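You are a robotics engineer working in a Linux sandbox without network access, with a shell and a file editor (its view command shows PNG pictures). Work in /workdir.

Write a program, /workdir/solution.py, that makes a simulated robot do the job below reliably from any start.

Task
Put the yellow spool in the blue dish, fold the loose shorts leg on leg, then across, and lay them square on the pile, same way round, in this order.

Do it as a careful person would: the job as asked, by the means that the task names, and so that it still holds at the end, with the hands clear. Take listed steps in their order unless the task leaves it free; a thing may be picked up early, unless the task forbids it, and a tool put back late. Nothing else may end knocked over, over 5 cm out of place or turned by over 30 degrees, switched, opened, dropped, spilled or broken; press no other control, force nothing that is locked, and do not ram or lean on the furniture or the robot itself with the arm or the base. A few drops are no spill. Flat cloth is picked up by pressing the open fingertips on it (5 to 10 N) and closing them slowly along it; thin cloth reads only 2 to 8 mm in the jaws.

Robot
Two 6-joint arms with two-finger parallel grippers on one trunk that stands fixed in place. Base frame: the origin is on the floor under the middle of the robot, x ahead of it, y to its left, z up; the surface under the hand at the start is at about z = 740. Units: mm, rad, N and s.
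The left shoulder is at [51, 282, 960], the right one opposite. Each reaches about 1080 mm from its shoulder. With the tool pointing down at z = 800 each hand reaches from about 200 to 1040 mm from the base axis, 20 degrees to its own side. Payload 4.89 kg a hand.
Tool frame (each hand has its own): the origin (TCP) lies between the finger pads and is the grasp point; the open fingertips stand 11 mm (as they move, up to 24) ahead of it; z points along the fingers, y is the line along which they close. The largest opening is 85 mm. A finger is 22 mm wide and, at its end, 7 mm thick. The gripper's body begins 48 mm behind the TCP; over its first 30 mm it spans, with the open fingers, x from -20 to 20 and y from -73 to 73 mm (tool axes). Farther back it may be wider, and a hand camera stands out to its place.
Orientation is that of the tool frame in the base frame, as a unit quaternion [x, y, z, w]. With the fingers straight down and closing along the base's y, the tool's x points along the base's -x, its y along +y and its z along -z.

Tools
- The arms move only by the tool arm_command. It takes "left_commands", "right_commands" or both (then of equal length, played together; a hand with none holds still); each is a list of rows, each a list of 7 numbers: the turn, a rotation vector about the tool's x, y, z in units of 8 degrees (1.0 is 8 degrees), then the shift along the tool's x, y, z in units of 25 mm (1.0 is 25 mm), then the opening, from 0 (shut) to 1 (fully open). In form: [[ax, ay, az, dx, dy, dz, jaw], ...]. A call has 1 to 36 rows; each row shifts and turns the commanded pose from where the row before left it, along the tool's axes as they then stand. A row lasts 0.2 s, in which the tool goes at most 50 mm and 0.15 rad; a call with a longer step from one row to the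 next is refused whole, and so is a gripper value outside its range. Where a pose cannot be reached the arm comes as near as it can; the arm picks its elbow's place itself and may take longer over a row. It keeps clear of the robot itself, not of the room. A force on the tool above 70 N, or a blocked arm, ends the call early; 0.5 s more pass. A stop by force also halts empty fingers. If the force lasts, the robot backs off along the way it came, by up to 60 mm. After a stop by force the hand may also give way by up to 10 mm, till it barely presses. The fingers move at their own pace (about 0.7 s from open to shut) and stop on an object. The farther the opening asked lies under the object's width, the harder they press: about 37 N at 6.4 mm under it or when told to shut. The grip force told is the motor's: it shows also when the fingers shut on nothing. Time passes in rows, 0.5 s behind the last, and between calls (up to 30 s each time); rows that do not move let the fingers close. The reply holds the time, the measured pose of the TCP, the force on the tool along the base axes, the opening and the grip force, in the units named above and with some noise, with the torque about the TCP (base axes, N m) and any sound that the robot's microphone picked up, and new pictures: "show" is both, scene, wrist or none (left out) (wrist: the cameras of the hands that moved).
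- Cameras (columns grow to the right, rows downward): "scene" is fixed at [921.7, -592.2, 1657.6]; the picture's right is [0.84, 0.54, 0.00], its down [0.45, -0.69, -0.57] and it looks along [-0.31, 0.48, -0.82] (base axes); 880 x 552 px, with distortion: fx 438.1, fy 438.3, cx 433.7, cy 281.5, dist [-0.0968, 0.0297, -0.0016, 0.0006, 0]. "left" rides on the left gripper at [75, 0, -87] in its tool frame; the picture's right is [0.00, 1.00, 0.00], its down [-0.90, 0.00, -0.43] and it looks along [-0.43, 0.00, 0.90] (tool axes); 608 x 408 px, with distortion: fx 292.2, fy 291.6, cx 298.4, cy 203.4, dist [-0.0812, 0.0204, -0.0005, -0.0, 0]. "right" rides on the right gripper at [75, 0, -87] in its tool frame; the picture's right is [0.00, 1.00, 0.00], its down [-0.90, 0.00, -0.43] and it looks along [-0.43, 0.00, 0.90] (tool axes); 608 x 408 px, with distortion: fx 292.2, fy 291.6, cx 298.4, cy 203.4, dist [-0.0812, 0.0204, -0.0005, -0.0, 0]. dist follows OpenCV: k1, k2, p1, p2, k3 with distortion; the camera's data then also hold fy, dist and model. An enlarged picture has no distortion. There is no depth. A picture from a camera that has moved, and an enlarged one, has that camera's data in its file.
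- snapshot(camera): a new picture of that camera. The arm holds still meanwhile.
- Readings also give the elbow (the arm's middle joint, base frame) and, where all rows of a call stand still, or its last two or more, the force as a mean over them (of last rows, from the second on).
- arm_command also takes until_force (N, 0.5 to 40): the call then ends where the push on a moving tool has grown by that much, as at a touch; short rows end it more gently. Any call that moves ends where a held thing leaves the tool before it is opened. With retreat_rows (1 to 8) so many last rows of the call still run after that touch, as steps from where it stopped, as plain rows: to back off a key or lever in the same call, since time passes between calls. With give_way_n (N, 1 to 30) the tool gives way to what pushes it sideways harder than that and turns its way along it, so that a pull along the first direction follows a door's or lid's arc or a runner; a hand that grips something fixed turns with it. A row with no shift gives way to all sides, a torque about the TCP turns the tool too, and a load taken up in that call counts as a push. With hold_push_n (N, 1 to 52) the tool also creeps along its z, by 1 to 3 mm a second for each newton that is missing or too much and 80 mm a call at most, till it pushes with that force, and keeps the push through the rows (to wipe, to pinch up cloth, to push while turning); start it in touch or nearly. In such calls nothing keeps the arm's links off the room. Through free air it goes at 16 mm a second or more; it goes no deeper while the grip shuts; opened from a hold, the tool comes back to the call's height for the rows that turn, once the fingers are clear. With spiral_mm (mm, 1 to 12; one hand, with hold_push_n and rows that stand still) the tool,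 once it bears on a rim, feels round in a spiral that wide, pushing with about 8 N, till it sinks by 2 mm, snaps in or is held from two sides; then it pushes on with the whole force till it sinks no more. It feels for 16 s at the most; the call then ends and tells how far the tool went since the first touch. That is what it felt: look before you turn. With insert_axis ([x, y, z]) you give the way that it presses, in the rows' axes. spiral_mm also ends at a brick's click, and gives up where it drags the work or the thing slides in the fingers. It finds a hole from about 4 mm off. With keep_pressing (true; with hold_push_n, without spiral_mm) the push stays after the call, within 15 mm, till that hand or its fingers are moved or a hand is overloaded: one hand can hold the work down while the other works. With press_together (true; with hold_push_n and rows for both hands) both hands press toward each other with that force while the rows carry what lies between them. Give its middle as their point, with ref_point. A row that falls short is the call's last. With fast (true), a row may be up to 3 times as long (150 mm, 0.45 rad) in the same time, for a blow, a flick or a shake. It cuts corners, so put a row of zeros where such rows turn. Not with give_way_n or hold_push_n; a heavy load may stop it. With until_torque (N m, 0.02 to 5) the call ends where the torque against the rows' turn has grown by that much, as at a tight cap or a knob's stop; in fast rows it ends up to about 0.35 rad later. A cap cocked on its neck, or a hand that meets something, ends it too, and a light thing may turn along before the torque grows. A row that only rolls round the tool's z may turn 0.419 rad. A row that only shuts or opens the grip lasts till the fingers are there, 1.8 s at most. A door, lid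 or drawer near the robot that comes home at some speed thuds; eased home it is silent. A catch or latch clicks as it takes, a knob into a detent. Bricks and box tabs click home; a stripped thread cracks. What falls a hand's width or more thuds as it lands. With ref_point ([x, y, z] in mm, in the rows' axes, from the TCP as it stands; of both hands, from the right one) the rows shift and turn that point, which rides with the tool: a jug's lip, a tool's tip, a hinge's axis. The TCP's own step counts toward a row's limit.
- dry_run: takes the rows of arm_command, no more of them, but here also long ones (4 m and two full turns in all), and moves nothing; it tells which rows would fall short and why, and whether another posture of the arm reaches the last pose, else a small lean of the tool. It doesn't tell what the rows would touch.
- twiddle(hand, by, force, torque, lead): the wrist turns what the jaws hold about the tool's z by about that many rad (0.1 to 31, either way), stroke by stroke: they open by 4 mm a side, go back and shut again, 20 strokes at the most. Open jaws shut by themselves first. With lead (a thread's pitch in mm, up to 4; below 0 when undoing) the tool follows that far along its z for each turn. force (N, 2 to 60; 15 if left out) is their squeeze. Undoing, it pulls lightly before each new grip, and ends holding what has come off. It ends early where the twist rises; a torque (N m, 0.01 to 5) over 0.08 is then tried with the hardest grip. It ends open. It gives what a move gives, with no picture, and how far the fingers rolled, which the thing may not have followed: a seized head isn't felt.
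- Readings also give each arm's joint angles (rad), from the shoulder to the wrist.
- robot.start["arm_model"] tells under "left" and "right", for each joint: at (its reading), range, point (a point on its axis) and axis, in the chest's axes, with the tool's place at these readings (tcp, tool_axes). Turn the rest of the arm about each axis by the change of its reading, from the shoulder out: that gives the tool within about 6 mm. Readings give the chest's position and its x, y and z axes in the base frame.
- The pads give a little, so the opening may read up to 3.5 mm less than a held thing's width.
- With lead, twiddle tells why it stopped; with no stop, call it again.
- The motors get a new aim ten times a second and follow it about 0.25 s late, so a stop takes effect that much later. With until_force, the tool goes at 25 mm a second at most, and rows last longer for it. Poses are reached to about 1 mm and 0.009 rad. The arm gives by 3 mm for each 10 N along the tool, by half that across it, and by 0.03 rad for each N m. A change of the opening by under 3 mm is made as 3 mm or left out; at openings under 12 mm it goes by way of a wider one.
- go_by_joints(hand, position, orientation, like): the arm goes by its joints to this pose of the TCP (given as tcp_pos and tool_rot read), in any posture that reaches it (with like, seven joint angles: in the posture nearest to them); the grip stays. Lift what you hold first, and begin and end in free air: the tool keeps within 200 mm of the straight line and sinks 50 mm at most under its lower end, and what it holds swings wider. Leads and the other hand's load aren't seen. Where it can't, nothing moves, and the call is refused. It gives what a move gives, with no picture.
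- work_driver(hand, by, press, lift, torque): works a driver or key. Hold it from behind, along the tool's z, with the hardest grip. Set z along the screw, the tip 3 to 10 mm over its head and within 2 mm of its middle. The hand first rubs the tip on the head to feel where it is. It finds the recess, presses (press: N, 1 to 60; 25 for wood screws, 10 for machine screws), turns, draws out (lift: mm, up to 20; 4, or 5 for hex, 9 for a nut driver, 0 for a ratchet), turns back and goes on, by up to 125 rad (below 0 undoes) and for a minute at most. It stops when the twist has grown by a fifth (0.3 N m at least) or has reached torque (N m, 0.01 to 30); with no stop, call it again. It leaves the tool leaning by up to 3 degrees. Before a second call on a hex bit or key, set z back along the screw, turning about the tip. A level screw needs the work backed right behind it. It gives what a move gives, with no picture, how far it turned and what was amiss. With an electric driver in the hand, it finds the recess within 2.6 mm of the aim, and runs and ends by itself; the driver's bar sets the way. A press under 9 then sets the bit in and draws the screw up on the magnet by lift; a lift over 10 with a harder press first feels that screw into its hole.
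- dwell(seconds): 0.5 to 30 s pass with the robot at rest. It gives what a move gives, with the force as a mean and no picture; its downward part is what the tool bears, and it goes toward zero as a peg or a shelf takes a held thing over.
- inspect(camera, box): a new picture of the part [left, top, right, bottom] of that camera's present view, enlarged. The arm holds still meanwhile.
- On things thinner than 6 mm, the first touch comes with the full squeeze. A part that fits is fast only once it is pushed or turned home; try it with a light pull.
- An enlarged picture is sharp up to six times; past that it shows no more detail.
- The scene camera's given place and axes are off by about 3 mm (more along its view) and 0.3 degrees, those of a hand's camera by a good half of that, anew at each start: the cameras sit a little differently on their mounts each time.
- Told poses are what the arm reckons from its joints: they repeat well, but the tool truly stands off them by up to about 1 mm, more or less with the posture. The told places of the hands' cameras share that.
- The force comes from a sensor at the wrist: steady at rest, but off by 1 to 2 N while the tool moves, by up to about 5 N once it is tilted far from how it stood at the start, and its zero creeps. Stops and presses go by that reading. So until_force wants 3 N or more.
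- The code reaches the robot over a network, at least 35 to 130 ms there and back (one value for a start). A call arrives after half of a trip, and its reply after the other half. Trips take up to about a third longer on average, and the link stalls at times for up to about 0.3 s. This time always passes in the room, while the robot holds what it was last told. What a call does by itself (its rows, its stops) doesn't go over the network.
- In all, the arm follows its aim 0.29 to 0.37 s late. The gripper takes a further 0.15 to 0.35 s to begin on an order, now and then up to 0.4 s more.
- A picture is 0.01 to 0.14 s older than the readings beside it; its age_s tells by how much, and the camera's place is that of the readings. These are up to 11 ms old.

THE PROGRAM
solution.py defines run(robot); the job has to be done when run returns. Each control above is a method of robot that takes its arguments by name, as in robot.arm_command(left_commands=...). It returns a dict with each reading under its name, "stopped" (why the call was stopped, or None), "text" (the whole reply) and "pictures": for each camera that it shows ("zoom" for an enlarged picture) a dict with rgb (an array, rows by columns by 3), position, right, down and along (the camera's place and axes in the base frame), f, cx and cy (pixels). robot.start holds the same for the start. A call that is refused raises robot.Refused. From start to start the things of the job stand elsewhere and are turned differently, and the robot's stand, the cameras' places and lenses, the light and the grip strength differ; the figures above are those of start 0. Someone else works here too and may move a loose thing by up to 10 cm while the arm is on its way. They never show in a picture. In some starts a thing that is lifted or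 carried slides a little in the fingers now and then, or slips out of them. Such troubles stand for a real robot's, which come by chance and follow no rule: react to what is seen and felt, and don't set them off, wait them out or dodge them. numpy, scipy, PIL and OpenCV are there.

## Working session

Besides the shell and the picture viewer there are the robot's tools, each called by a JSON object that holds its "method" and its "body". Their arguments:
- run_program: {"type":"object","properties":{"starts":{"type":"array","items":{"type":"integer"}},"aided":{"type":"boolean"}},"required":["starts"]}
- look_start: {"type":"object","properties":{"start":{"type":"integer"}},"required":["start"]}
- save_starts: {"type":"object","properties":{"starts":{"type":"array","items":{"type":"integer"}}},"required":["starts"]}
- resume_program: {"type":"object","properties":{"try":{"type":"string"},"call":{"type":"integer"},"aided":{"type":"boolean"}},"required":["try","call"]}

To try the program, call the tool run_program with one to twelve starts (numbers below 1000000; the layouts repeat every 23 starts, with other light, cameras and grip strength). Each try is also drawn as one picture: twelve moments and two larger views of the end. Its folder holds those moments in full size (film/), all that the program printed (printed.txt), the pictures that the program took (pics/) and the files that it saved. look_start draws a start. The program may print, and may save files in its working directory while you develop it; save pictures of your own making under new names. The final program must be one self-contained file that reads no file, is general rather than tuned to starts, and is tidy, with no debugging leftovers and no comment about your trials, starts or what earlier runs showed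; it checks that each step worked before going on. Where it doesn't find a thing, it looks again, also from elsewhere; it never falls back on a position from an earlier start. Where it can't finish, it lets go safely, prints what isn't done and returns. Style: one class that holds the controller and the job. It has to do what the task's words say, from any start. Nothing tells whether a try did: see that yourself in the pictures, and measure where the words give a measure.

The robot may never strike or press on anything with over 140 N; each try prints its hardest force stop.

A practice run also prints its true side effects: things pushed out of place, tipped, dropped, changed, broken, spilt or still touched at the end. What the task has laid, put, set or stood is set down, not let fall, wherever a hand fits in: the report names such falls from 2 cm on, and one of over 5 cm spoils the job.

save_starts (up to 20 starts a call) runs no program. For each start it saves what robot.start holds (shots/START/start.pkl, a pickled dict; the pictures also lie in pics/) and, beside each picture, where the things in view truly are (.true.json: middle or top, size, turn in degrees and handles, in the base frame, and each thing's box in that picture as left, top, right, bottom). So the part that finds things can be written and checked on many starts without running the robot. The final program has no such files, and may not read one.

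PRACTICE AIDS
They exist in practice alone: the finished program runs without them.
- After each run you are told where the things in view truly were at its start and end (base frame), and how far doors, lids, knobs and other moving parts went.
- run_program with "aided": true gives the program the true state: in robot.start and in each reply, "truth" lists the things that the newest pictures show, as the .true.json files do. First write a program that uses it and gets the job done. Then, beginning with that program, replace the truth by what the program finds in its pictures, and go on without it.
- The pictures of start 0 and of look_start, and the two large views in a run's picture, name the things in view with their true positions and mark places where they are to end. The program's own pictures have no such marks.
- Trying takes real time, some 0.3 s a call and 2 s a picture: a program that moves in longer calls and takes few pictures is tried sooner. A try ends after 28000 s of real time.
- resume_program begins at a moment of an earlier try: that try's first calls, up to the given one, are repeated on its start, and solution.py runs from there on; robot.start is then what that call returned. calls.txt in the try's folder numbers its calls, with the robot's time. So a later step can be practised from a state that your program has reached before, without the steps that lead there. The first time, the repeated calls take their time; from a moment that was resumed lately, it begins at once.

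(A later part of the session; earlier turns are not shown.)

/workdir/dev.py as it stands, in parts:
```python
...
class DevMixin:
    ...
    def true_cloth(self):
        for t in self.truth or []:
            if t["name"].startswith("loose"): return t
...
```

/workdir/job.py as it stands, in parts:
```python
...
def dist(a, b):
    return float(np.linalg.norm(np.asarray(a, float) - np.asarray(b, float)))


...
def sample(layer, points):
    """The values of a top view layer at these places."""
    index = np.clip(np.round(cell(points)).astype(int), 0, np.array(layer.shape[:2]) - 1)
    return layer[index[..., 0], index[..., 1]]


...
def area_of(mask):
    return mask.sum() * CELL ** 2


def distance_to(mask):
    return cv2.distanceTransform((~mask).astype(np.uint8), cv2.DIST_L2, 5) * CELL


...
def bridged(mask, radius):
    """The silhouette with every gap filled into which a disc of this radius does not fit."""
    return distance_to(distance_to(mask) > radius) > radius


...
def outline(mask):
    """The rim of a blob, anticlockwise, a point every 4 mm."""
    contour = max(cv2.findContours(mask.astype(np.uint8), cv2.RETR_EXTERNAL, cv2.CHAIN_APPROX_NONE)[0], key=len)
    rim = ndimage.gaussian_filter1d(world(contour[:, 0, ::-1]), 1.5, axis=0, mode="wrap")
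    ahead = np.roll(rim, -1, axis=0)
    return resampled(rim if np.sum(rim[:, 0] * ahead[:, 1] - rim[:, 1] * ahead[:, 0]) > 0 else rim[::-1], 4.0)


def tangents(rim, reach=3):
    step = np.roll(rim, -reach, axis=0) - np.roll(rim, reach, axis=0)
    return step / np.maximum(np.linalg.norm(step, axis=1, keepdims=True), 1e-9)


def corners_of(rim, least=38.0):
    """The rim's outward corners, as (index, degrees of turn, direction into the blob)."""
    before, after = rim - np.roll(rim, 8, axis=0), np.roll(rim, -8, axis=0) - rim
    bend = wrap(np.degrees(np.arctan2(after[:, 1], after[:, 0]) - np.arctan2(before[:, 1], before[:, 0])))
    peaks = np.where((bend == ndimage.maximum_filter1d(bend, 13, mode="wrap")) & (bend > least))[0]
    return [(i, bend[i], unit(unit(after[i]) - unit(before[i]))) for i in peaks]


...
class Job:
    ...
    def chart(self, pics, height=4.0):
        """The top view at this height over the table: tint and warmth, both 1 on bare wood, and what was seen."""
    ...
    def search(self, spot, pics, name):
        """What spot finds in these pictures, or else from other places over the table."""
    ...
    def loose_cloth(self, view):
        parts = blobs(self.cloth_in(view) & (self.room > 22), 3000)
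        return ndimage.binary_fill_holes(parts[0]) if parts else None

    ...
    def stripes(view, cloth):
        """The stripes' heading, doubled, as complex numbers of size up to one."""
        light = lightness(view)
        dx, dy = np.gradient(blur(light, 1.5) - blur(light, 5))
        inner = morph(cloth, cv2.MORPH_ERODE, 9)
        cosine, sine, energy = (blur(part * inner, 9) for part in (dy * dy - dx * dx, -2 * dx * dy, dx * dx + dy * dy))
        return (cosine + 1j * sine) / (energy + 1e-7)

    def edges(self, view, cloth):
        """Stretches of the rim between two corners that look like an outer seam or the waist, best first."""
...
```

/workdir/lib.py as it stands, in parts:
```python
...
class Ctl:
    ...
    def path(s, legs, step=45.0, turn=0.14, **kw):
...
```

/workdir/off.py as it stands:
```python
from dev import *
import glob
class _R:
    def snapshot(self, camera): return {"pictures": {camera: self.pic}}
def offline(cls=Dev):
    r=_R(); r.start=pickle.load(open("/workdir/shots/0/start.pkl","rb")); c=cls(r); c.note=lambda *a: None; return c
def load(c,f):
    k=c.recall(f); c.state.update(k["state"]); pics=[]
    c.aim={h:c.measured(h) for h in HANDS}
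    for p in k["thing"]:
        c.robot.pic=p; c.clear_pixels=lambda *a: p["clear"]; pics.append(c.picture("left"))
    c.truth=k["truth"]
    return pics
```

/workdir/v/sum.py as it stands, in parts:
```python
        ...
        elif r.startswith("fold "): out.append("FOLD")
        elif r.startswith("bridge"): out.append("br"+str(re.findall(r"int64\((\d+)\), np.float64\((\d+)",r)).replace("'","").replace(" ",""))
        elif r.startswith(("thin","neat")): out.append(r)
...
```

View /workdir/v/a.jpg

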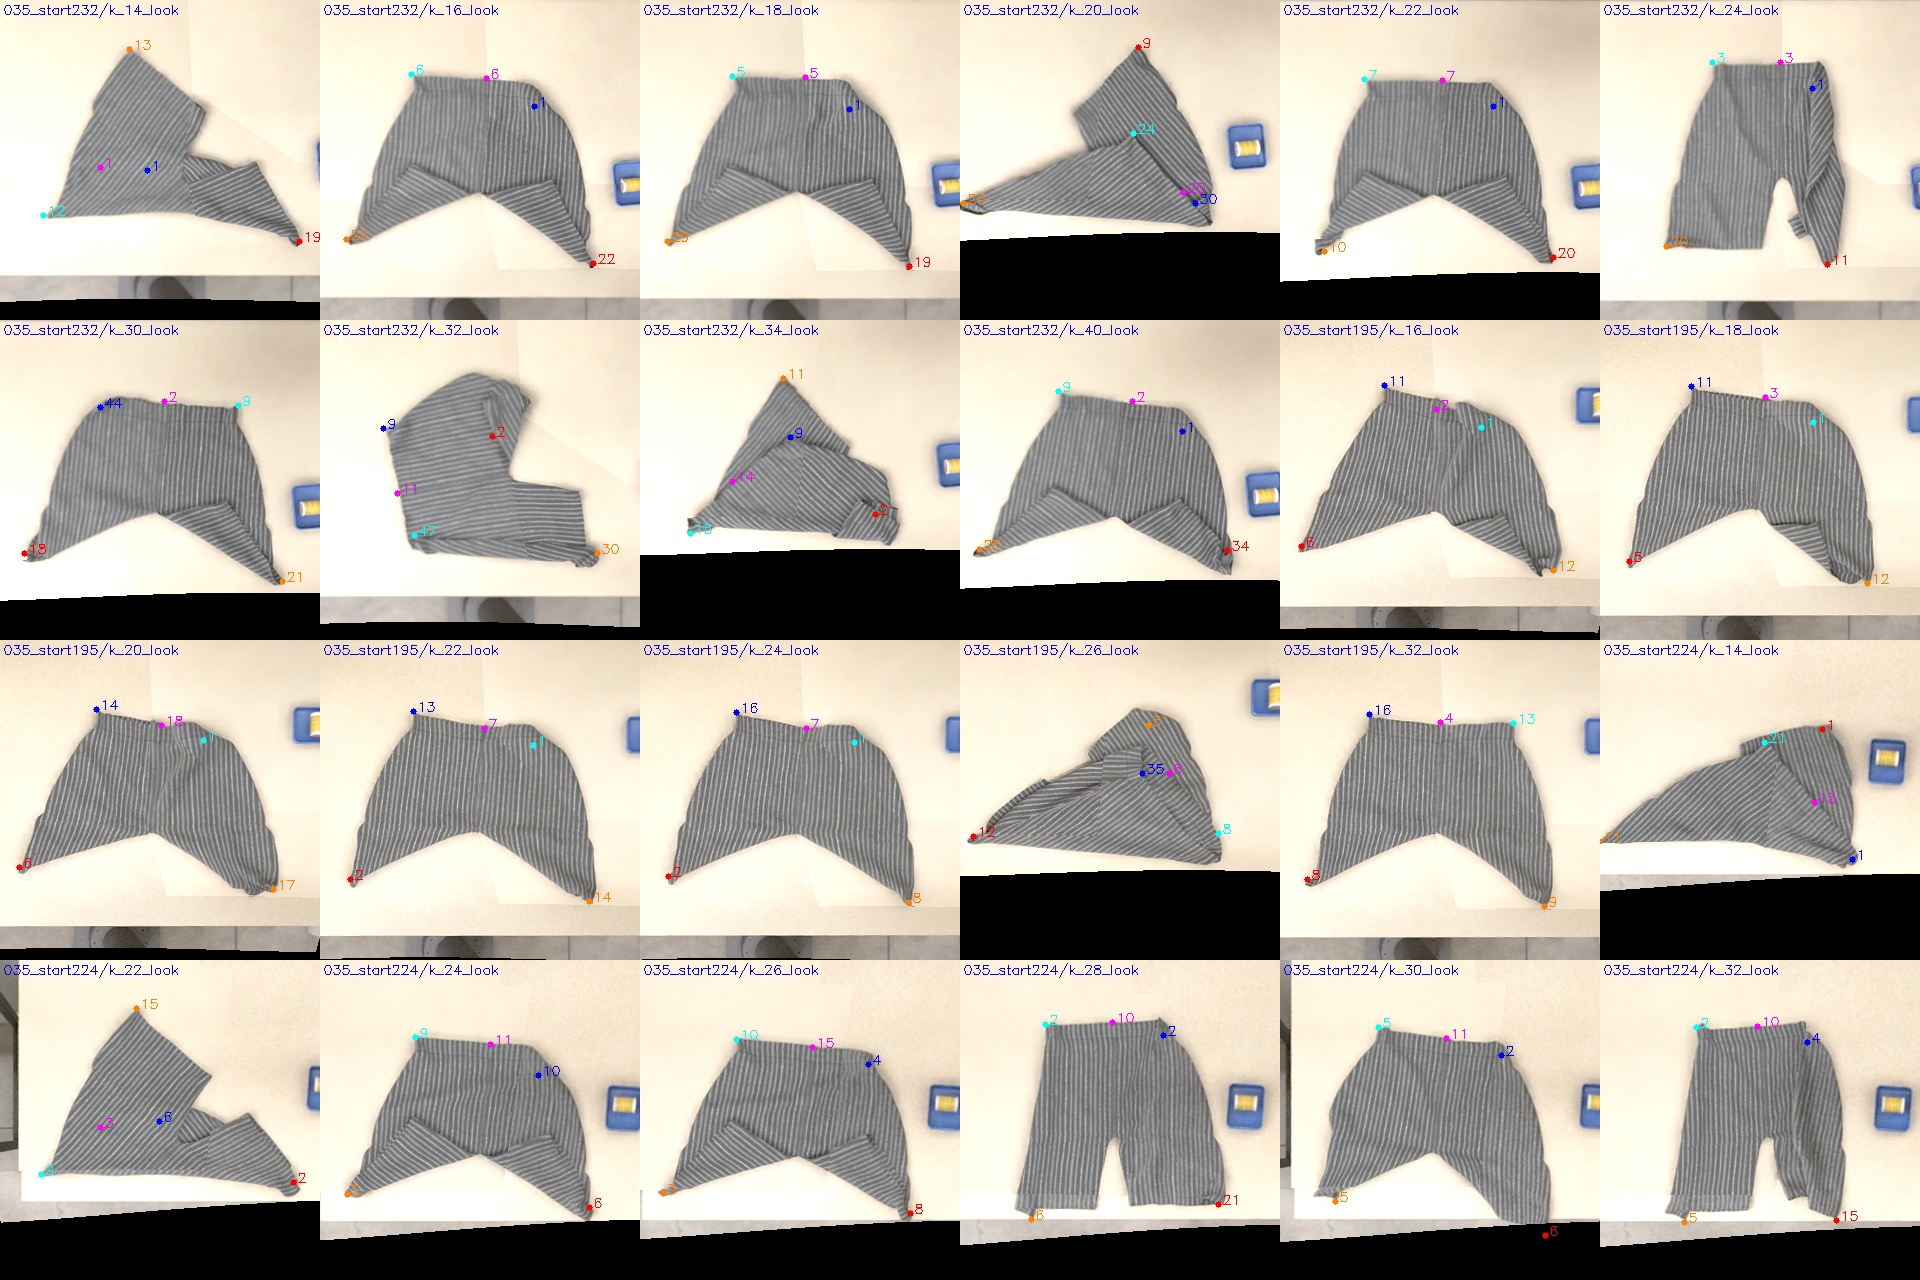

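```bash
cd /workdir; python3 - <<'E'
import glob,re
rows=[]
for d in sorted(glob.glob("runs/029_*")+glob.glob("runs/035_*")+glob.glob("runs/028_*")):
    L=open(d+"/log.txt").read().split("\n")
    for i,l in enumerate(L):
        if "hold_push_n" in l and " L[" in l and " R[" in l and "cmd 8 " in l:
            t=lambda s: float(re.match(r"\[\s*\d+\s+([\d.]+)\]",s)[1])
            nxt=next((x for x in L[i:i+8] if "] lay " in x),"")
            P=re.findall(r"([LR])\[(-?\d+), (-?\d+), (\d+)\] g([\d.]+) F\[([^\]]*)\]",L[i-1]); Q=re.findall(r"([LR])\[(-?\d+), (-?\d+), (\d+)\] g([\d.]+) F\[([^\]]*)\]",l)
            if int(P[0][1])<450 or int(P[1][1])<450:
                m=re.search(r"row (\d) \((\w)",l)
                print(d[5:], f"{t(l)-t(L[i-1]):.1f}s", *[f"{p[0]}({p[1]},{p[2]}) z{p[3]}->{q[3]} Fz{p[5].split(',')[2]}->{q[5].split(',')[2]} g{q[4]} |" for p,q in zip(P,Q)], "STOP "+m[1]+m[2] if "70 N" in l else "")
E
```

```text
028_start103 2.4s L(774,198) z765->766 Fz 0.4-> 7.0 g3.3 | R(343,-203) z766->766 Fz 0.1-> 7.1 g7.3 | 
028_start117 2.3s L(388,392) z770->772 Fz 5.3-> 10.9 g8.0 | R(800,33) z766->766 Fz 0.2-> 7.9 g4.0 | 
028_start79 3.1s L(774,179) z766->769 Fz 7.3-> 8.2 g7.9 | R(419,-155) z765->768 Fz 5.4-> 11.1 g9.7 | 
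028_start79 2.4s L(813,45) z767->766 Fz 0.0-> 7.8 g3.6 | R(380,-266) z764->764 Fz -0.2-> 2.2 g6.5 | 
028_start80 2.4s L(416,368) z765->765 Fz 0.1-> 8.2 g3.9 | R(726,-56) z764->767 Fz 1.8-> 9.2 g7.5 | 
028_start80 9.0s L(816,104) z765->768 Fz 2.6-> 6.6 g8.3 | R(408,88) z763->766 Fz 0.5-> 6.5 g2.9 | 
028_start80 9.6s L(783,173) z765->768 Fz 6.8-> 6.9 g8.1 | R(415,-167) z764->766 Fz 6.4-> 7.8 g3.1 | 
028_start80 2.3s L(778,202) z765->767 Fz 1.0-> 4.1 g3.9 | R(354,-229) z765->764 Fz 0.3-> 2.1 g3.1 | STOP 8r
028_start86 2.4s L(477,527) z766->766 Fz 0.0-> 7.0 g1.9 | R(437,-27) z764->764 Fz 0.6-> 6.1 g0.0 | 
028_start86 2.3s L(458,506) z764->767 Fz 0.3-> 4.2 g1.9 | R(434,-33) z762->761 Fz 0.3-> 1.0 g0.0 | 
028_start91 2.9s L(421,373) z766->767 Fz 0.8-> 9.9 g4.9 | R(418,-214) z764->766 Fz 2.1-> 8.5 g7.3 | 
028_start94 2.9s L(421,395) z767->767 Fz 0.9-> 5.8 g7.6 | R(762,-84) z765->766 Fz 0.7-> 8.8 g3.2 | 
029_start138 3.6s L(893,144) z765->767 Fz 4.1-> 9.9 g5.0 | R(417,69) z764->767 Fz 5.3-> 9.9 g3.3 | 
029_start138 3.3s L(770,85) z765->767 Fz 0.8-> 11.1 g6.9 | R(408,-161) z770->767 Fz 0.9-> 7.4 g5.0 | 
029_start138 5.0s L(792,325) z766->766 Fz 0.0-> 8.3 g7.6 | R(400,-166) z768->766 Fz 1.2-> 8.8 g3.3 | 
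029_start139 3.3s L(414,448) z770->769 Fz 0.6-> 9.4 g6.5 | R(694,6) z764->766 Fz 2.6-> 10.1 g5.6 | 
029_start139 2.3s L(400,442) z766->765 Fz 0.1-> 11.1 g4.0 | R(298,-153) z768->766 Fz -0.1-> 8.8 g6.5 | 
029_start142 3.1s L(443,427) z766->766 Fz 0.5-> 7.3 g3.6 | R(872,-16) z767->766 Fz 0.6-> 9.9 g3.6 | 
029_start160 2.3s L(810,245) z770->767 Fz 8.2-> 8.9 g3.6 | R(437,-221) z766->764 Fz 0.3-> 6.1 g4.1 | 
029_start186 2.3s L(387,317) z767->766 Fz 0.2-> 6.4 g3.7 | R(392,-173) z768->766 Fz -0.6-> 7.5 g3.7 | 
029_start186 2.6s L(400,378) z766->766 Fz 0.2-> 10.8 g3.7 | R(341,-182) z766->766 Fz 0.0-> 1.1 g3.7 | 
029_start186 9.0s L(771,208) z764->767 Fz 4.7-> 7.7 g6.0 | R(344,-179) z766->764 Fz -0.3-> 6.8 g2.8 | 
029_start186 2.6s L(780,226) z766->767 Fz 0.2-> 2.8 g3.2 | R(344,-189) z766->764 Fz 0.0-> 2.9 g3.2 | STOP 8r
035_start195 2.4s L(404,351) z763->764 Fz 0.3-> 1.3 g5.3 | R(358,-257) z766->768 Fz 1.0-> 2.9 g5.3 | STOP 8l
035_start195 2.5s L(388,368) z766->767 Fz 0.6-> 3.8 g4.6 | R(352,-171) z766->768 Fz 2.8-> 7.1 g4.2 | STOP 8l
035_start195 2.4s L(402,345) z764->764 Fz 0.0-> 10.4 g3.4 | R(354,-253) z766->768 Fz 1.5-> 10.8 g6.5 | 
035_start195 2.4s L(396,357) z763->764 Fz 0.6-> 7.9 g3.4 | R(357,-217) z765->768 Fz 7.0-> 9.4 g4.9 | 
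035_start195 2.3s L(399,356) z768->764 Fz 0.9-> 1.9 g3.4 | R(749,-76) z766->768 Fz 4.2-> 3.9 g8.4 | STOP 8l
035_start218 3.1s L(407,380) z766->768 Fz 1.7-> 11.3 g3.6 | R(756,-84) z765->766 Fz 0.6-> 10.3 g6.0 | 
035_start229 2.6s L(399,412) z769->766 Fz 0.6-> 26.4 g1.6 | R(820,-59) z765->766 Fz 1.1-> 7.4 g3.6 | 
035_start232 3.0s L(787,214) z765->766 Fz 0.9-> 10.1 g4.0 | R(343,-198) z766->764 Fz 0.2-> 7.8 g4.3 | 
035_start232 2.6s L(398,389) z764->764 Fz 0.3-> 0.6 g9.2 | R(340,-189) z764->764 Fz 0.6-> 1.4 g5.2 | STOP 8r
035_start232 2.7s L(399,389) z766->764 Fz -0.6-> 2.0 g12.4 | R(771,-30) z768->769 Fz 3.1-> 3.4 g18.4 | STOP 6l
035_start232 3.5s L(385,399) z766->764 Fz 0.2-> 7.9 g3.6 | R(756,-33) z767->768 Fz 1.2-> 12.1 g6.8 | 
035_start232 2.2s L(764,-100) z764->766 Fz 2.5-> 2.7 g5.5 | R(354,-211) z766->766 Fz 1.0-> 1.5 g3.1 | STOP 8r
035_start232 3.8s L(384,317) z770->768 Fz 1.6-> 9.5 g10.0 | R(732,58) z768->772 Fz 8.7-> 10.6 g10.0 | 
035_start232 1.7s L(392,403) z764->764 Fz 0.1-> 4.0 g15.1 | R(353,-210) z766->766 Fz 1.1-> 5.5 g27.6 | STOP 6l
035_start255 2.0s L(392,399) z766->764 Fz 0.3-> 5.3 g5.6 | R(761,-82) z765->767 Fz 0.9-> 2.5 g11.6 | STOP 7l
035_start255 9.5s L(419,394) z767->765 Fz 0.3-> 8.0 g4.3 | R(741,-117) z766->768 Fz 3.2-> 8.1 g6.9 | 
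035_start278 2.5s L(421,396) z767->766 Fz 0.7-> 23.1 g3.5 | R(766,-96) z765->766 Fz 0.0-> 9.7 g3.5 | 
035_start278 2.4s L(397,335) z767->765 Fz 0.4-> 11.0 g7.3 | R(354,-164) z769->768 Fz 1.8-> 9.3 g5.9 | 
```

```bash
cd /workdir; cat > v/w1.py <<'E'
import sys,re; sys.path.insert(0,"/workdir")
from off import *
c=offline(); c.show=lambda *a,**k: None; out=[]
for f in sorted(glob.glob("runs/0[23][5-9]_*/k_*_look.pkl")):
    try: pics=load(c,f)
    except Exception as e: continue
    t=c.true_cloth()
    if not t or "own_corners" not in t or c.room is None: continue
    view=c.chart(pics); cloth=c.loose_cloth(view)
    if cloth is None or area_of(cloth)<125000: continue
    a,b=np.array(t["own_corners"][2:],float); n=np.array(t["neck"],float); inside=distance_to(~cloth)
    if dist(a[:2],b[:2])<180 or sample(inside,n[:2])>15: continue
    out.append(dict(f=f,view={"tint":view["tint"].astype(np.float16)},cloth=np.packbits(cloth),t=t,table=c.table))
pickle.dump([dict(o,view=None,stripes=None) for o in out],open("v/w_list.pkl","wb")); print(len(out))
E
time python3 v/w1.py
```

```text
198
real	1m22.131s
user	1m19.915s
sys	0m4.786s
```

```bash
cd /workdir; cat > v/w2.py <<'E'
import sys,re; sys.path.insert(0,"/workdir")
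from off import *
c=offline(); c.show=lambda *a,**k: None; out=[]
for o in pickle.load(open("v/w_list.pkl","rb")):
    f=o["f"]; pics=load(c,f); view=c.chart(pics); cloth=c.loose_cloth(view)
    rim=outline(cloth); along=tangents(rim); inward=along@[[0,1],[-1,0]]
    grain=sample(c.stripes(view,cloth),rim+22*inward)/(along@[1,1j])**2
    out.append(dict(f=f,t=o["t"],rim=rim,grain=grain,edges=c.edges(view,cloth),area=area_of(cloth),fit=c.fit(SPREAD,bridged(cloth,90))))
pickle.dump(out,open("v/w_rims.pkl","wb"))
E
time python3 v/w2.py; cat > v/w3.py <<'E'
import sys,re; sys.path.insert(0,"/workdir")
from off import *
for o in pickle.load(open("v/w_rims.pkl","rb")):
    rim,grain,t=o["rim"],o["grain"],o["t"]; found=[]
    for (first,bend,_),(last,ob,_) in itertools.permutations(corners_of(rim,25),2):
        st=np.arange(first,last+(len(rim) if last<first else 0)+1)%len(rim)
        if len(st)<40: continue
        chord,m=dist(rim[first],rim[last]),grain[st[5:-5]].mean(); detour=4.0*(len(st)-1)/chord-1
        if -m.real>0.5 and detour<0.07 and chord<420: found.append((round(chord),round(-m.real,2),round(detour,2),round(bend),round(ob),rim[[first,last]]))
    found.sort(key=lambda x:-x[0]); T=np.array(t["own_corners"][2:],float)
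    if o["fit"][2]<80 and o["area"]>205000: continue
    w=[e for e in o["edges"] if e["kind"]=="waist"]
    s=""
    for x in found[:2]:
        err=[f"{int(np.linalg.norm(T[:,:2]-e,axis=1).min())}/z{int(T[np.linalg.norm(T[:,:2]-e,axis=1).argmin(),2]-740)}" for e in x[5]]
        s+=f" {x[:5]} {err}"
    print(o["f"][5:-9],f"S{o['fit'][2]:.0f}/{o['area']/1000:.0f}","true",round(dist(T[0,:2],T[1,:2])),"w",[round(dist(*e["ends"])) for e in w][:1],s.replace("np.float64","").replace("'",""))
E
python3 v/w3.py | sort -k4 -n | cut -c1-190 | head -150
```

```text
035_start247/k_38 S106/171 true 182 w []  (230, (0.93), 0.01, 91, 70) [374/z43, 451/z8] (206, (0.86), 0.03, 71, 78) [9/z8, 97/z43]
035_start232/k_24 S80/163 true 258 w []  (261, (0.89), 0.01, 61, 76) [65/z1, 13/z3] (234, (0.7), 0.01, 99, 69) [472/z3, 417/z1]
029_start186/k_14 S143/167 true 263 w []  (241, (0.84), 0.06, 73, 74) [6/z9, 17/z3]
029_start186/k_12 S37/195 true 273 w []  (273, (0.87), 0.03, 81, 81) [13/z2, 24/z1] (252, (0.86), 0.02, 78, 90) [458/z1, 473/z2]
035_start195/k_20 S169/170 true 277 w []  (337, (0.73), 0.03, 28, 89) [68/z1, 9/z14] (238, (0.87), 0.03, 29, 89) [49/z1, 9/z14]
035_start232/k_32 S99/156 true 278 w [297]  (321, (0.75), 0.06, 68, 26) [11/z9, 52/z47] (297, (0.91), 0.01, 68, 45) [11/z9, 28/z47]
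028_start91/k_10 S155/169 true 279 w []  (274, (0.84), 0.02, 76, 71) [7/z11, 5/z15]
035_start224/k_32 S93/164 true 281 w []  (261, (0.78), 0.03, 74, 101) [50/z4, 9/z2]
025_start64/k_12 S176/158 true 282 w [] 
029_start139/k_12 S175/155 true 284 w []  (271, (0.76), 0.03, 64, 68) [38/z1, 8/z2]
029_start186/k_16 S150/166 true 293 w []  (280, (0.85), 0.03, 74, 68) [6/z9, 9/z2]
035_start224/k_28 S56/190 true 297 w []  (283, (0.89), 0.02, 53, 78) [39/z2, 7/z2] (229, (0.78), 0.02, 79, 76) [430/z2, 441/z2]
035_start232/k_18 S170/165 true 305 w []  (270, (0.86), 0.01, 41, 81) [70/z1, 14/z5]
035_start195/k_24 S160/167 true 306 w []  (284, (0.86), 0.02, 41, 87) [41/z1, 9/z16]
035_start278/k_14 S51/196 true 309 w [312]  (312, (0.89), 0.01, 75, 61) [22/z1, 7/z2] (237, (0.91), 0.03, 76, 87) [458/z1, 403/z1]
025_start68/k_08 S158/176 true 311 w []  (359, (0.78), 0.05, 85, 26) [2/z20, 49/z1] (287, (0.89), 0.02, 85, 33) [2/z20, 51/z1]
025_start66/k_28 S45/198 true 312 w [307]  (307, (0.85), 0.01, 81, 98) [5/z2, 1/z1] (247, (0.82), 0.02, 72, 93) [479/z2, 488/z2]
035_start195/k_22 S165/170 true 313 w []  (288, (0.86), 0.01, 36, 85) [48/z1, 11/z13]
035_start195/k_18 S163/182 true 316 w []  (297, (0.91), 0.01, 34, 88) [45/z1, 7/z11]
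035_start278/k_16 S60/198 true 316 w [320]  (320, (0.9), 0.01, 74, 65) [17/z1, 5/z3] (245, (0.94), 0.01, 57, 89) [459/z1, 403/z1]
028_start103/k_14 S32/201 true 317 w [300]  (300, (0.92), 0.01, 55, 73) [22/z5, 12/z2] (249, (0.78), 0.01, 94, 70) [476/z2, 479/z2]
035_start224/k_30 S146/179 true 317 w [294]  (294, (0.92), 0.02, 49, 78) [33/z2, 8/z5]
035_start232/k_16 S167/166 true 318 w []  (297, (0.89), 0.01, 31, 82) [49/z1, 13/z6]
025_start68/k_18 S28/204 true 319 w [319]  (319, (0.92), 0.01, 61, 83) [12/z1, 8/z2] (250, (0.86), 0.01, 94, 77) [482/z2, 489/z2]
025_start55/k_12 S42/199 true 320 w [323]  (323, (0.89), 0.02, 72, 84) [8/z1, 4/z5] (237, (0.92), 0.01, 90, 64) [482/z5, 477/z5]
028_start103/k_16 S51/203 true 320 w [304]  (304, (0.92), 0.01, 57, 70) [23/z5, 13/z3] (258, (0.88), 0.02, 96, 69) [477/z3, 465/z5]
035_start224/k_24 S166/162 true 321 w []  (282, (0.92), 0.01, 29, 81) [73/z10, 6/z9]
025_start49/k_10 S159/163 true 322 w []  (341, (0.81), 0.03, 69, 31) [5/z15, 56/z1] (180, (0.72), 0.02, 27, 31) [165/z15, 56/z1]
029_start186/k_10 S141/180 true 322 w [318]  (318, (0.88), 0.02, 74, 73) [3/z17, 14/z1]
028_start71/k_12 S31/195 true 323 w [306]  (306, (0.89), 0.02, 88, 82) [5/z16, 12/z2] (219, (0.88), 0.02, 80, 87) [478/z16, 470/z16]
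025_start55/k_16 S138/175 true 324 w [318]  (318, (0.88), 0.02, 70, 79) [4/z3, 5/z8] (193, (0.89), 0.02, 28, 79) [126/z3, 5/z8]
028_start137/k_10 S157/176 true 324 w [315]  (315, (0.89), 0.02, 80, 65) [3/z16, 8/z5] (190, (0.91), 0.01, 28, 65) [125/z16, 8/z5]
035_start232/k_40 S149/168 true 325 w []  (301, (0.89), 0.01, 37, 81) [52/z1, 13/z9]
025_start55/k_14 S62/200 true 327 w [327]  (327, (0.88), 0.01, 68, 78) [7/z2, 4/z6] (258, (0.92), 0.02, 84, 64) [473/z6, 476/z6]
029_start150/k_40 S148/171 true 327 w [311]  (311, (0.87), 0.02, 68, 84) [6/z13, 9/z16]
025_start55/k_18 S53/193 true 329 w [320]  (320, (0.87), 0.02, 71, 77) [1/z1, 8/z3] (230, (0.87), 0.01, 84, 67) [485/z3, 483/z3]
028_start114/k_10 S144/173 true 329 w [318]  (318, (0.81), 0.05, 74, 81) [10/z15, 6/z8] (226, (0.87), 0.05, 57, 81) [99/z15, 6/z8]
028_start71/k_10 S133/197 true 329 w [327]  (327, (0.87), 0.02, 80, 80) [8/z24, 11/z10] (233, (0.82), 0.01, 93, 72) [458/z10, 464/z10]
035_start232/k_22 S166/164 true 329 w [303]  (303, (0.9), 0.0, 42, 82) [57/z1, 13/z7]
025_start66/k_30 S73/198 true 330 w [324]  (324, (0.86), 0.01, 73, 94) [7/z6, 1/z1] (252, (0.82), 0.02, 70, 87) [477/z6, 483/z6]
028_start80/k_31 S62/201 true 330 w [328]  (328, (0.9), 0.01, 67, 69) [10/z1, 8/z2] (188, (0.8), 0.02, 61, 67) [442/z2, 474/z2]
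029_start163/k_12 S25/202 true 330 w [315]  (315, (0.9), 0.02, 78, 77) [8/z9, 7/z2] (245, (0.9), 0.01, 79, 90) [467/z9, 468/z9]
025_start48/k_14 S48/199 true 331 w [329]  (329, (0.92), 0.01, 84, 81) [5/z8, 5/z1] (240, (0.94), 0.02, 82, 96) [482/z8, 483/z8]
025_start55/k_20 S84/193 true 331 w [326]  (326, (0.87), 0.02, 70, 76) [1/z1, 5/z3] (238, (0.94), 0.01, 87, 69) [474/z3, 479/z3]
028_start71/k_14 S43/197 true 331 w [316]  (316, (0.91), 0.01, 90, 82) [2/z18, 12/z2] (240, (0.92), 0.02, 76, 97) [470/z18, 467/z18]
035_start247/k_10 S35/196 true 333 w [311]  (311, (0.88), 0.03, 79, 82) [13/z7, 9/z2] (238, (0.92), 0.01, 71, 73) [486/z7, 473/z7]
025_start60/k_18 S132/180 true 334 w [328]  (328, (0.91), 0.01, 64, 65) [1/z11, 5/z2]
028_start80/k_33 S71/201 true 334 w [332]  (332, (0.92), 0.01, 67, 69) [8/z1, 8/z2] (194, (0.94), 0.01, 50, 78) [436/z2, 476/z2]
029_start138/k_19 S134/141 true 335 w []  (233, (0.97), 0.01, 84, 80) [468/z5, 472/z5]
035_start224/k_26 S159/162 true 335 w [329]  (329, (0.9), 0.01, 55, 80) [25/z4, 7/z10]
025_start68/k_12 S126/185 true 337 w [346]  (346, (0.94), 0.01, 70, 79) [5/z14, 13/z38] (239, (0.89), 0.02, 108, 64) [475/z38, 456/z38]
035_start255/k_52 S37/202 true 338 w [328]  (328, (0.92), 0.01, 84, 73) [6/z13, 5/z3] (230, (0.95), 0.01, 77, 98) [484/z13, 461/z13]
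025_start48/k_16 S64/201 true 339 w [330]  (330, (0.92), 0.01, 79, 79) [4/z10, 7/z1] (242, (0.93), 0.03, 78, 99) [483/z10, 478/z10]
028_start80/k_29 S161/169 true 339 w [339]  (339, (0.86), 0.01, 57, 76) [10/z6, 5/z4]
028_start91/k_12 S117/190 true 339 w [327]  (327, (0.85), 0.03, 82, 69) [8/z16, 5/z14] (204, (0.66), 0.02, 108, 73) [464/z14, 460/z14]
029_start142/k_14 S37/199 true 339 w [315]  (315, (0.89), 0.02, 67, 79) [16/z7, 9/z1] (235, (0.92), 0.01, 74, 90) [481/z7, 473/z7]
025_start56/k_22 S45/200 true 340 w [323]  (323, (0.88), 0.02, 75, 72) [6/z1, 11/z2] (252, (0.91), 0.02, 90, 69) [484/z2, 485/z2]
028_start103/k_12 S169/153 true 340 w [341]  (341, (0.9), 0.01, 64, 89) [17/z2, 9/z12]
028_start132/k_14 S28/199 true 340 w [330]  (330, (0.85), 0.02, 83, 89) [5/z2, 5/z4] (241, (0.67), 0.01, 72, 63) [467/z4, 470/z4]
029_start139/k_14 S173/154 true 340 w [335]  (335, (0.86), 0.01, 76, 70) [8/z2, 6/z5]
029_start186/k_22 S41/195 true 340 w [333]  (333, (0.87), 0.02, 76, 73) [5/z7, 3/z1] (198, (0.82), 0.03, 76, 93) [482/z7, 467/z7]
035_start218/k_14 S78/183 true 340 w [332]  (332, (0.89), 0.01, 86, 69) [16/z7, 13/z7] (166, (0.84), 0.04, 53, 66) [453/z7, 474/z7]
025_start55/k_10 S143/171 true 341 w [345]  (345, (0.86), 0.01, 75, 80) [8/z2, 4/z9]
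028_start79/k_12 S39/197 true 341 w [336]  (336, (0.9), 0.01, 94, 91) [5/z6, 7/z2] (239, (0.86), 0.02, 81, 71) [471/z2, 483/z2]
035_start218/k_16 S73/186 true 341 w [336]  (336, (0.9), 0.01, 81, 71) [15/z8, 10/z7] (223, (0.82), 0.06, 74, 87) [465/z8, 390/z8]
025_start66/k_12 S42/196 true 343 w [335]  (335, (0.91), 0.02, 73, 74) [3/z13, 5/z1] (229, (0.86), 0.01, 69, 101) [475/z13, 474/z13]
029_start140/k_12 S26/204 true 343 w [335]  (335, (0.85), 0.02, 71, 72) [1/z6, 8/z2] (205, (0.82), 0.01, 74, 76) [475/z2, 485/z2]
029_start186/k_24 S61/198 true 343 w [334]  (334, (0.88), 0.02, 73, 70) [6/z8, 2/z2] (233, (0.87), 0.03, 81, 97) [482/z8, 462/z8]
035_start191/k_18 S166/175 true 343 w [333]  (333, (0.89), 0.01, 81, 83) [5/z14, 4/z17]
035_start247/k_12 S77/194 true 343 w [323]  (323, (0.91), 0.02, 75, 77) [11/z8, 10/z2] (238, (0.91), 0.01, 69, 81) [484/z8, 471/z8]
025_start53/k_08 S162/176 true 344 w [341]  (341, (0.92), 0.01, 62, 78) [16/z2, 4/z5]
025_start68/k_16 S150/171 true 344 w [350]  (350, (0.92), 0.01, 63, 83) [13/z1, 4/z12]
035_start232/k_30 S148/170 true 344 w [] 
035_start209/k_24 S53/180 true 345 w [340]  (340, (0.9), 0.02, 90, 82) [4/z1, 3/z8] (193, (0.89), 0.01, 72, 67) [474/z1, 431/z1]
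025_start66/k_14 S67/198 true 346 w [339]  (339, (0.92), 0.01, 73, 72) [4/z13, 4/z1] (244, (0.89), 0.02, 72, 105) [474/z13, 468/z13]
028_start132/k_16 S62/198 true 346 w [339]  (339, (0.84), 0.01, 82, 91) [3/z2, 6/z4] (246, (0.95), 0.01, 69, 71) [466/z4, 474/z4]
035_start191/k_20 S33/198 true 346 w [339]  (339, (0.88), 0.01, 77, 88) [8/z3, 4/z5] (230, (0.84), 0.01, 70, 66) [479/z3, 477/z3]
025_start56/k_24 S73/200 true 347 w [334]  (334, (0.9), 0.02, 71, 70) [7/z1, 6/z2] (258, (0.92), 0.01, 89, 73) [481/z2, 486/z2]
028_start79/k_21 S157/170 true 347 w [339]  (339, (0.88), 0.02, 71, 82) [3/z10, 5/z2] (174, (0.86), 0.01, 71, 26) [3/z10, 170/z2]
029_start142/k_16 S70/198 true 347 w [335]  (335, (0.9), 0.01, 69, 76) [7/z8, 5/z2] (237, (0.92), 0.01, 69, 101) [482/z8, 476/z8]
025_start49/k_12 S150/174 true 349 w [338]  (338, (0.84), 0.03, 72, 74) [4/z18, 11/z14]
035_start191/k_22 S62/197 true 349 w [344]  (344, (0.88), 0.01, 76, 90) [6/z3, 5/z4] (230, (0.86), 0.01, 67, 76) [478/z3, 475/z3]
035_start209/k_26 S67/186 true 349 w [343]  (343, (0.92), 0.01, 90, 80) [5/z1, 2/z8] (224, (0.9), 0.02, 101, 63) [440/z8, 461/z8]
025_start68/k_10 S147/170 true 350 w []  (353, (0.83), 0.02, 82, 31) [5/z21, 13/z2]
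028_start79/k_14 S61/198 true 350 w [344]  (344, (0.9), 0.01, 91, 90) [5/z8, 7/z3] (246, (0.94), 0.02, 77, 72) [464/z3, 482/z3]
025_start57/k_26 S58/195 true 351 w [329]  (329, (0.87), 0.02, 71, 92) [15/z9, 7/z3] (249, (0.72), 0.01, 111, 62) [474/z3, 471/z3]
028_start109/k_10 S42/198 true 352 w [344]  (344, (0.88), 0.02, 68, 68) [5/z8, 5/z2] (238, (0.83), 0.01, 86, 63) [469/z2, 469/z2]
029_start163/k_10 S159/179 true 352 w [344]  (344, (0.9), 0.01, 78, 76) [2/z19, 4/z6]
035_start206/k_10 S142/182 true 352 w [340]  (340, (0.91), 0.01, 78, 72) [6/z21, 9/z9]
035_start206/k_14 S86/179 true 352 w [349]  (349, (0.88), 0.02, 78, 81) [8/z7, 9/z2] (210, (0.92), 0.03, 75, 86) [473/z7, 447/z7]
025_start66/k_26 S115/161 true 353 w [346]  (346, (0.88), 0.01, 75, 74) [8/z30, 3/z20]
028_start132/k_12 S161/163 true 353 w [348]  (348, (0.9), 0.01, 82, 87) [2/z9, 3/z17]
035_start206/k_12 S74/177 true 353 w [347]  (347, (0.87), 0.02, 75, 85) [7/z7, 13/z2] (170, (0.89), 0.04, 75, 78) [479/z7, 459/z7]
028_start79/k_10 S118/172 true 354 w [349]  (349, (0.93), 0.01, 74, 83) [1/z19, 6/z9]
025_start57/k_24 S153/174 true 355 w [336]  (336, (0.83), 0.01, 71, 81) [13/z25, 7/z3]
028_start109/k_08 S163/179 true 355 w [340]  (340, (0.91), 0.01, 83, 71) [10/z15, 7/z1]
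028_start109/k_12 S90/192 true 355 w [348]  (348, (0.88), 0.02, 72, 68) [5/z9, 5/z3] (241, (0.96), 0.01, 79, 54) [468/z3, 474/z3]
028_start80/k_12 S167/162 true 355 w [343]  (343, (0.89), 0.02, 82, 68) [5/z14, 10/z6]
029_start155/k_08 S171/171 true 355 w [344]  (344, (0.85), 0.02, 78, 59) [7/z18, 5/z7]
029_start138/k_10 S160/178 true 356 w [345]  (345, (0.92), 0.01, 76, 74) [8/z17, 4/z2]
035_start218/k_12 S163/168 true 356 w [352]  (352, (0.85), 0.05, 50, 69) [6/z7, 10/z1]
029_start138/k_35 S172/152 true 357 w [343]  (343, (0.89), 0.01, 88, 91) [4/z17, 10/z16] (243, (0.91), 0.02, 72, 84) [472/z17, 474/z17]
035_start201/k_10 S66/183 true 357 w [338]  (338, (0.86), 0.02, 82, 66) [6/z9, 14/z4] (207, (0.72), 0.02, 97, 70) [467/z4, 475/z4]
025_start63/k_24 S144/171 true 358 w [352]  (352, (0.85), 0.01, 83, 73) [6/z9, 6/z17]
029_start140/k_10 S153/180 true 358 w [352]  (352, (0.87), 0.01, 73, 65) [4/z19, 5/z4]
029_start146/k_10 S151/183 true 358 w [348]  (348, (0.93), 0.01, 82, 66) [11/z16, 2/z10]
029_start186/k_20 S142/173 true 358 w [350]  (350, (0.88), 0.02, 70, 74) [6/z8, 5/z2]
028_start86/k_08 S150/184 true 359 w [350]  (350, (0.92), 0.02, 86, 69) [5/z17, 8/z7]
035_start201/k_08 S140/186 true 359 w [343]  (343, (0.87), 0.02, 84, 67) [8/z15, 10/z4]
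025_start51/k_12 S160/172 true 360 w [349]  (349, (0.89), 0.01, 79, 63) [3/z12, 7/z2]
028_start94/k_16 S156/176 true 360 w [349]  (349, (0.89), 0.01, 81, 71) [9/z10, 3/z5]
035_start247/k_08 S156/175 true 360 w [344]  (344, (0.92), 0.01, 81, 70) [11/z13, 7/z3]
025_start48/k_12 S144/170 true 361 w [364]  (364, (0.9), 0.01, 75, 58) [8/z4, 7/z2]
029_start142/k_12 S145/177 true 361 w [351]  (351, (0.89), 0.01, 95, 70) [7/z14, 5/z10]
035_start201/k_12 S101/182 true 361 w [345]  (345, (0.84), 0.03, 74, 69) [5/z9, 14/z5] (242, (0.87), 0.03, 93, 70) [462/z5, 475/z5]
035_start209/k_22 S144/179 true 362 w [355]  (355, (0.89), 0.01, 91, 69) [6/z16, 3/z22]
025_start66/k_10 S149/186 true 363 w [358]  (358, (0.91), 0.02, 76, 63) [3/z13, 3/z1]
028_start86/k_33 S172/156 true 363 w [348]  (348, (0.9), 0.01, 93, 62) [9/z9, 7/z2]
035_start195/k_32 S149/171 true 363 w [353]  (353, (0.9), 0.01, 78, 83) [6/z13, 9/z16]
025_start63/k_10 S138/161 true 364 w [361]  (361, (0.85), 0.02, 58, 74) [3/z5, 10/z9]
035_start255/k_50 S136/171 true 364 w [357]  (357, (0.91), 0.01, 91, 66) [4/z6, 5/z10]
025_start57/k_12 S159/172 true 365 w [352]  (352, (0.9), 0.01, 70, 60) [8/z15, 7/z2]
035_start255/k_12 S145/175 true 365 w [364]  (364, (0.9), 0.01, 76, 68) [5/z10, 3/z1]
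028_start117/k_12 S146/169 true 366 w [353]  (353, (0.91), 0.01, 85, 66) [4/z9, 10/z2]
035_start278/k_12 S158/170 true 368 w [356]  (356, (0.87), 0.01, 80, 65) [5/z16, 7/z2]
029_start145/k_16 S133/163 true 369 w [355]  (355, (0.83), 0.01, 74, 102) [3/z10, 10/z12]
025_start56/k_12 S149/178 true 370 w [364]  (364, (0.9), 0.01, 76, 66) [2/z8, 4/z3]
025_start56/k_20 S162/169 true 370 w [359]  (359, (0.9), 0.01, 69, 81) [5/z4, 7/z6]
029_start160/k_18 S161/161 true 370 w [364]  (364, (0.87), 0.01, 76, 85) [1/z5, 9/z14]
035_start229/k_12 S153/179 true 370 w [359]  (359, (0.91), 0.01, 78, 65) [6/z10, 5/z1]
025_start60/k_12 S141/175 true 371 w [366]  (366, (0.89), 0.02, 68, 61) [3/z11, 1/z6]
029_start178/k_20 S142/161 true 373 w [358]  (358, (0.9), 0.0, 82, 75) [9/z10, 6/z8]
029_start138/k_37 S180/133 true 379 w [369]  (369, (0.91), 0.01, 80, 83) [2/z14, 7/z11]
real	1m28.611s
user	1m28.261s
sys	0m3.034s
```

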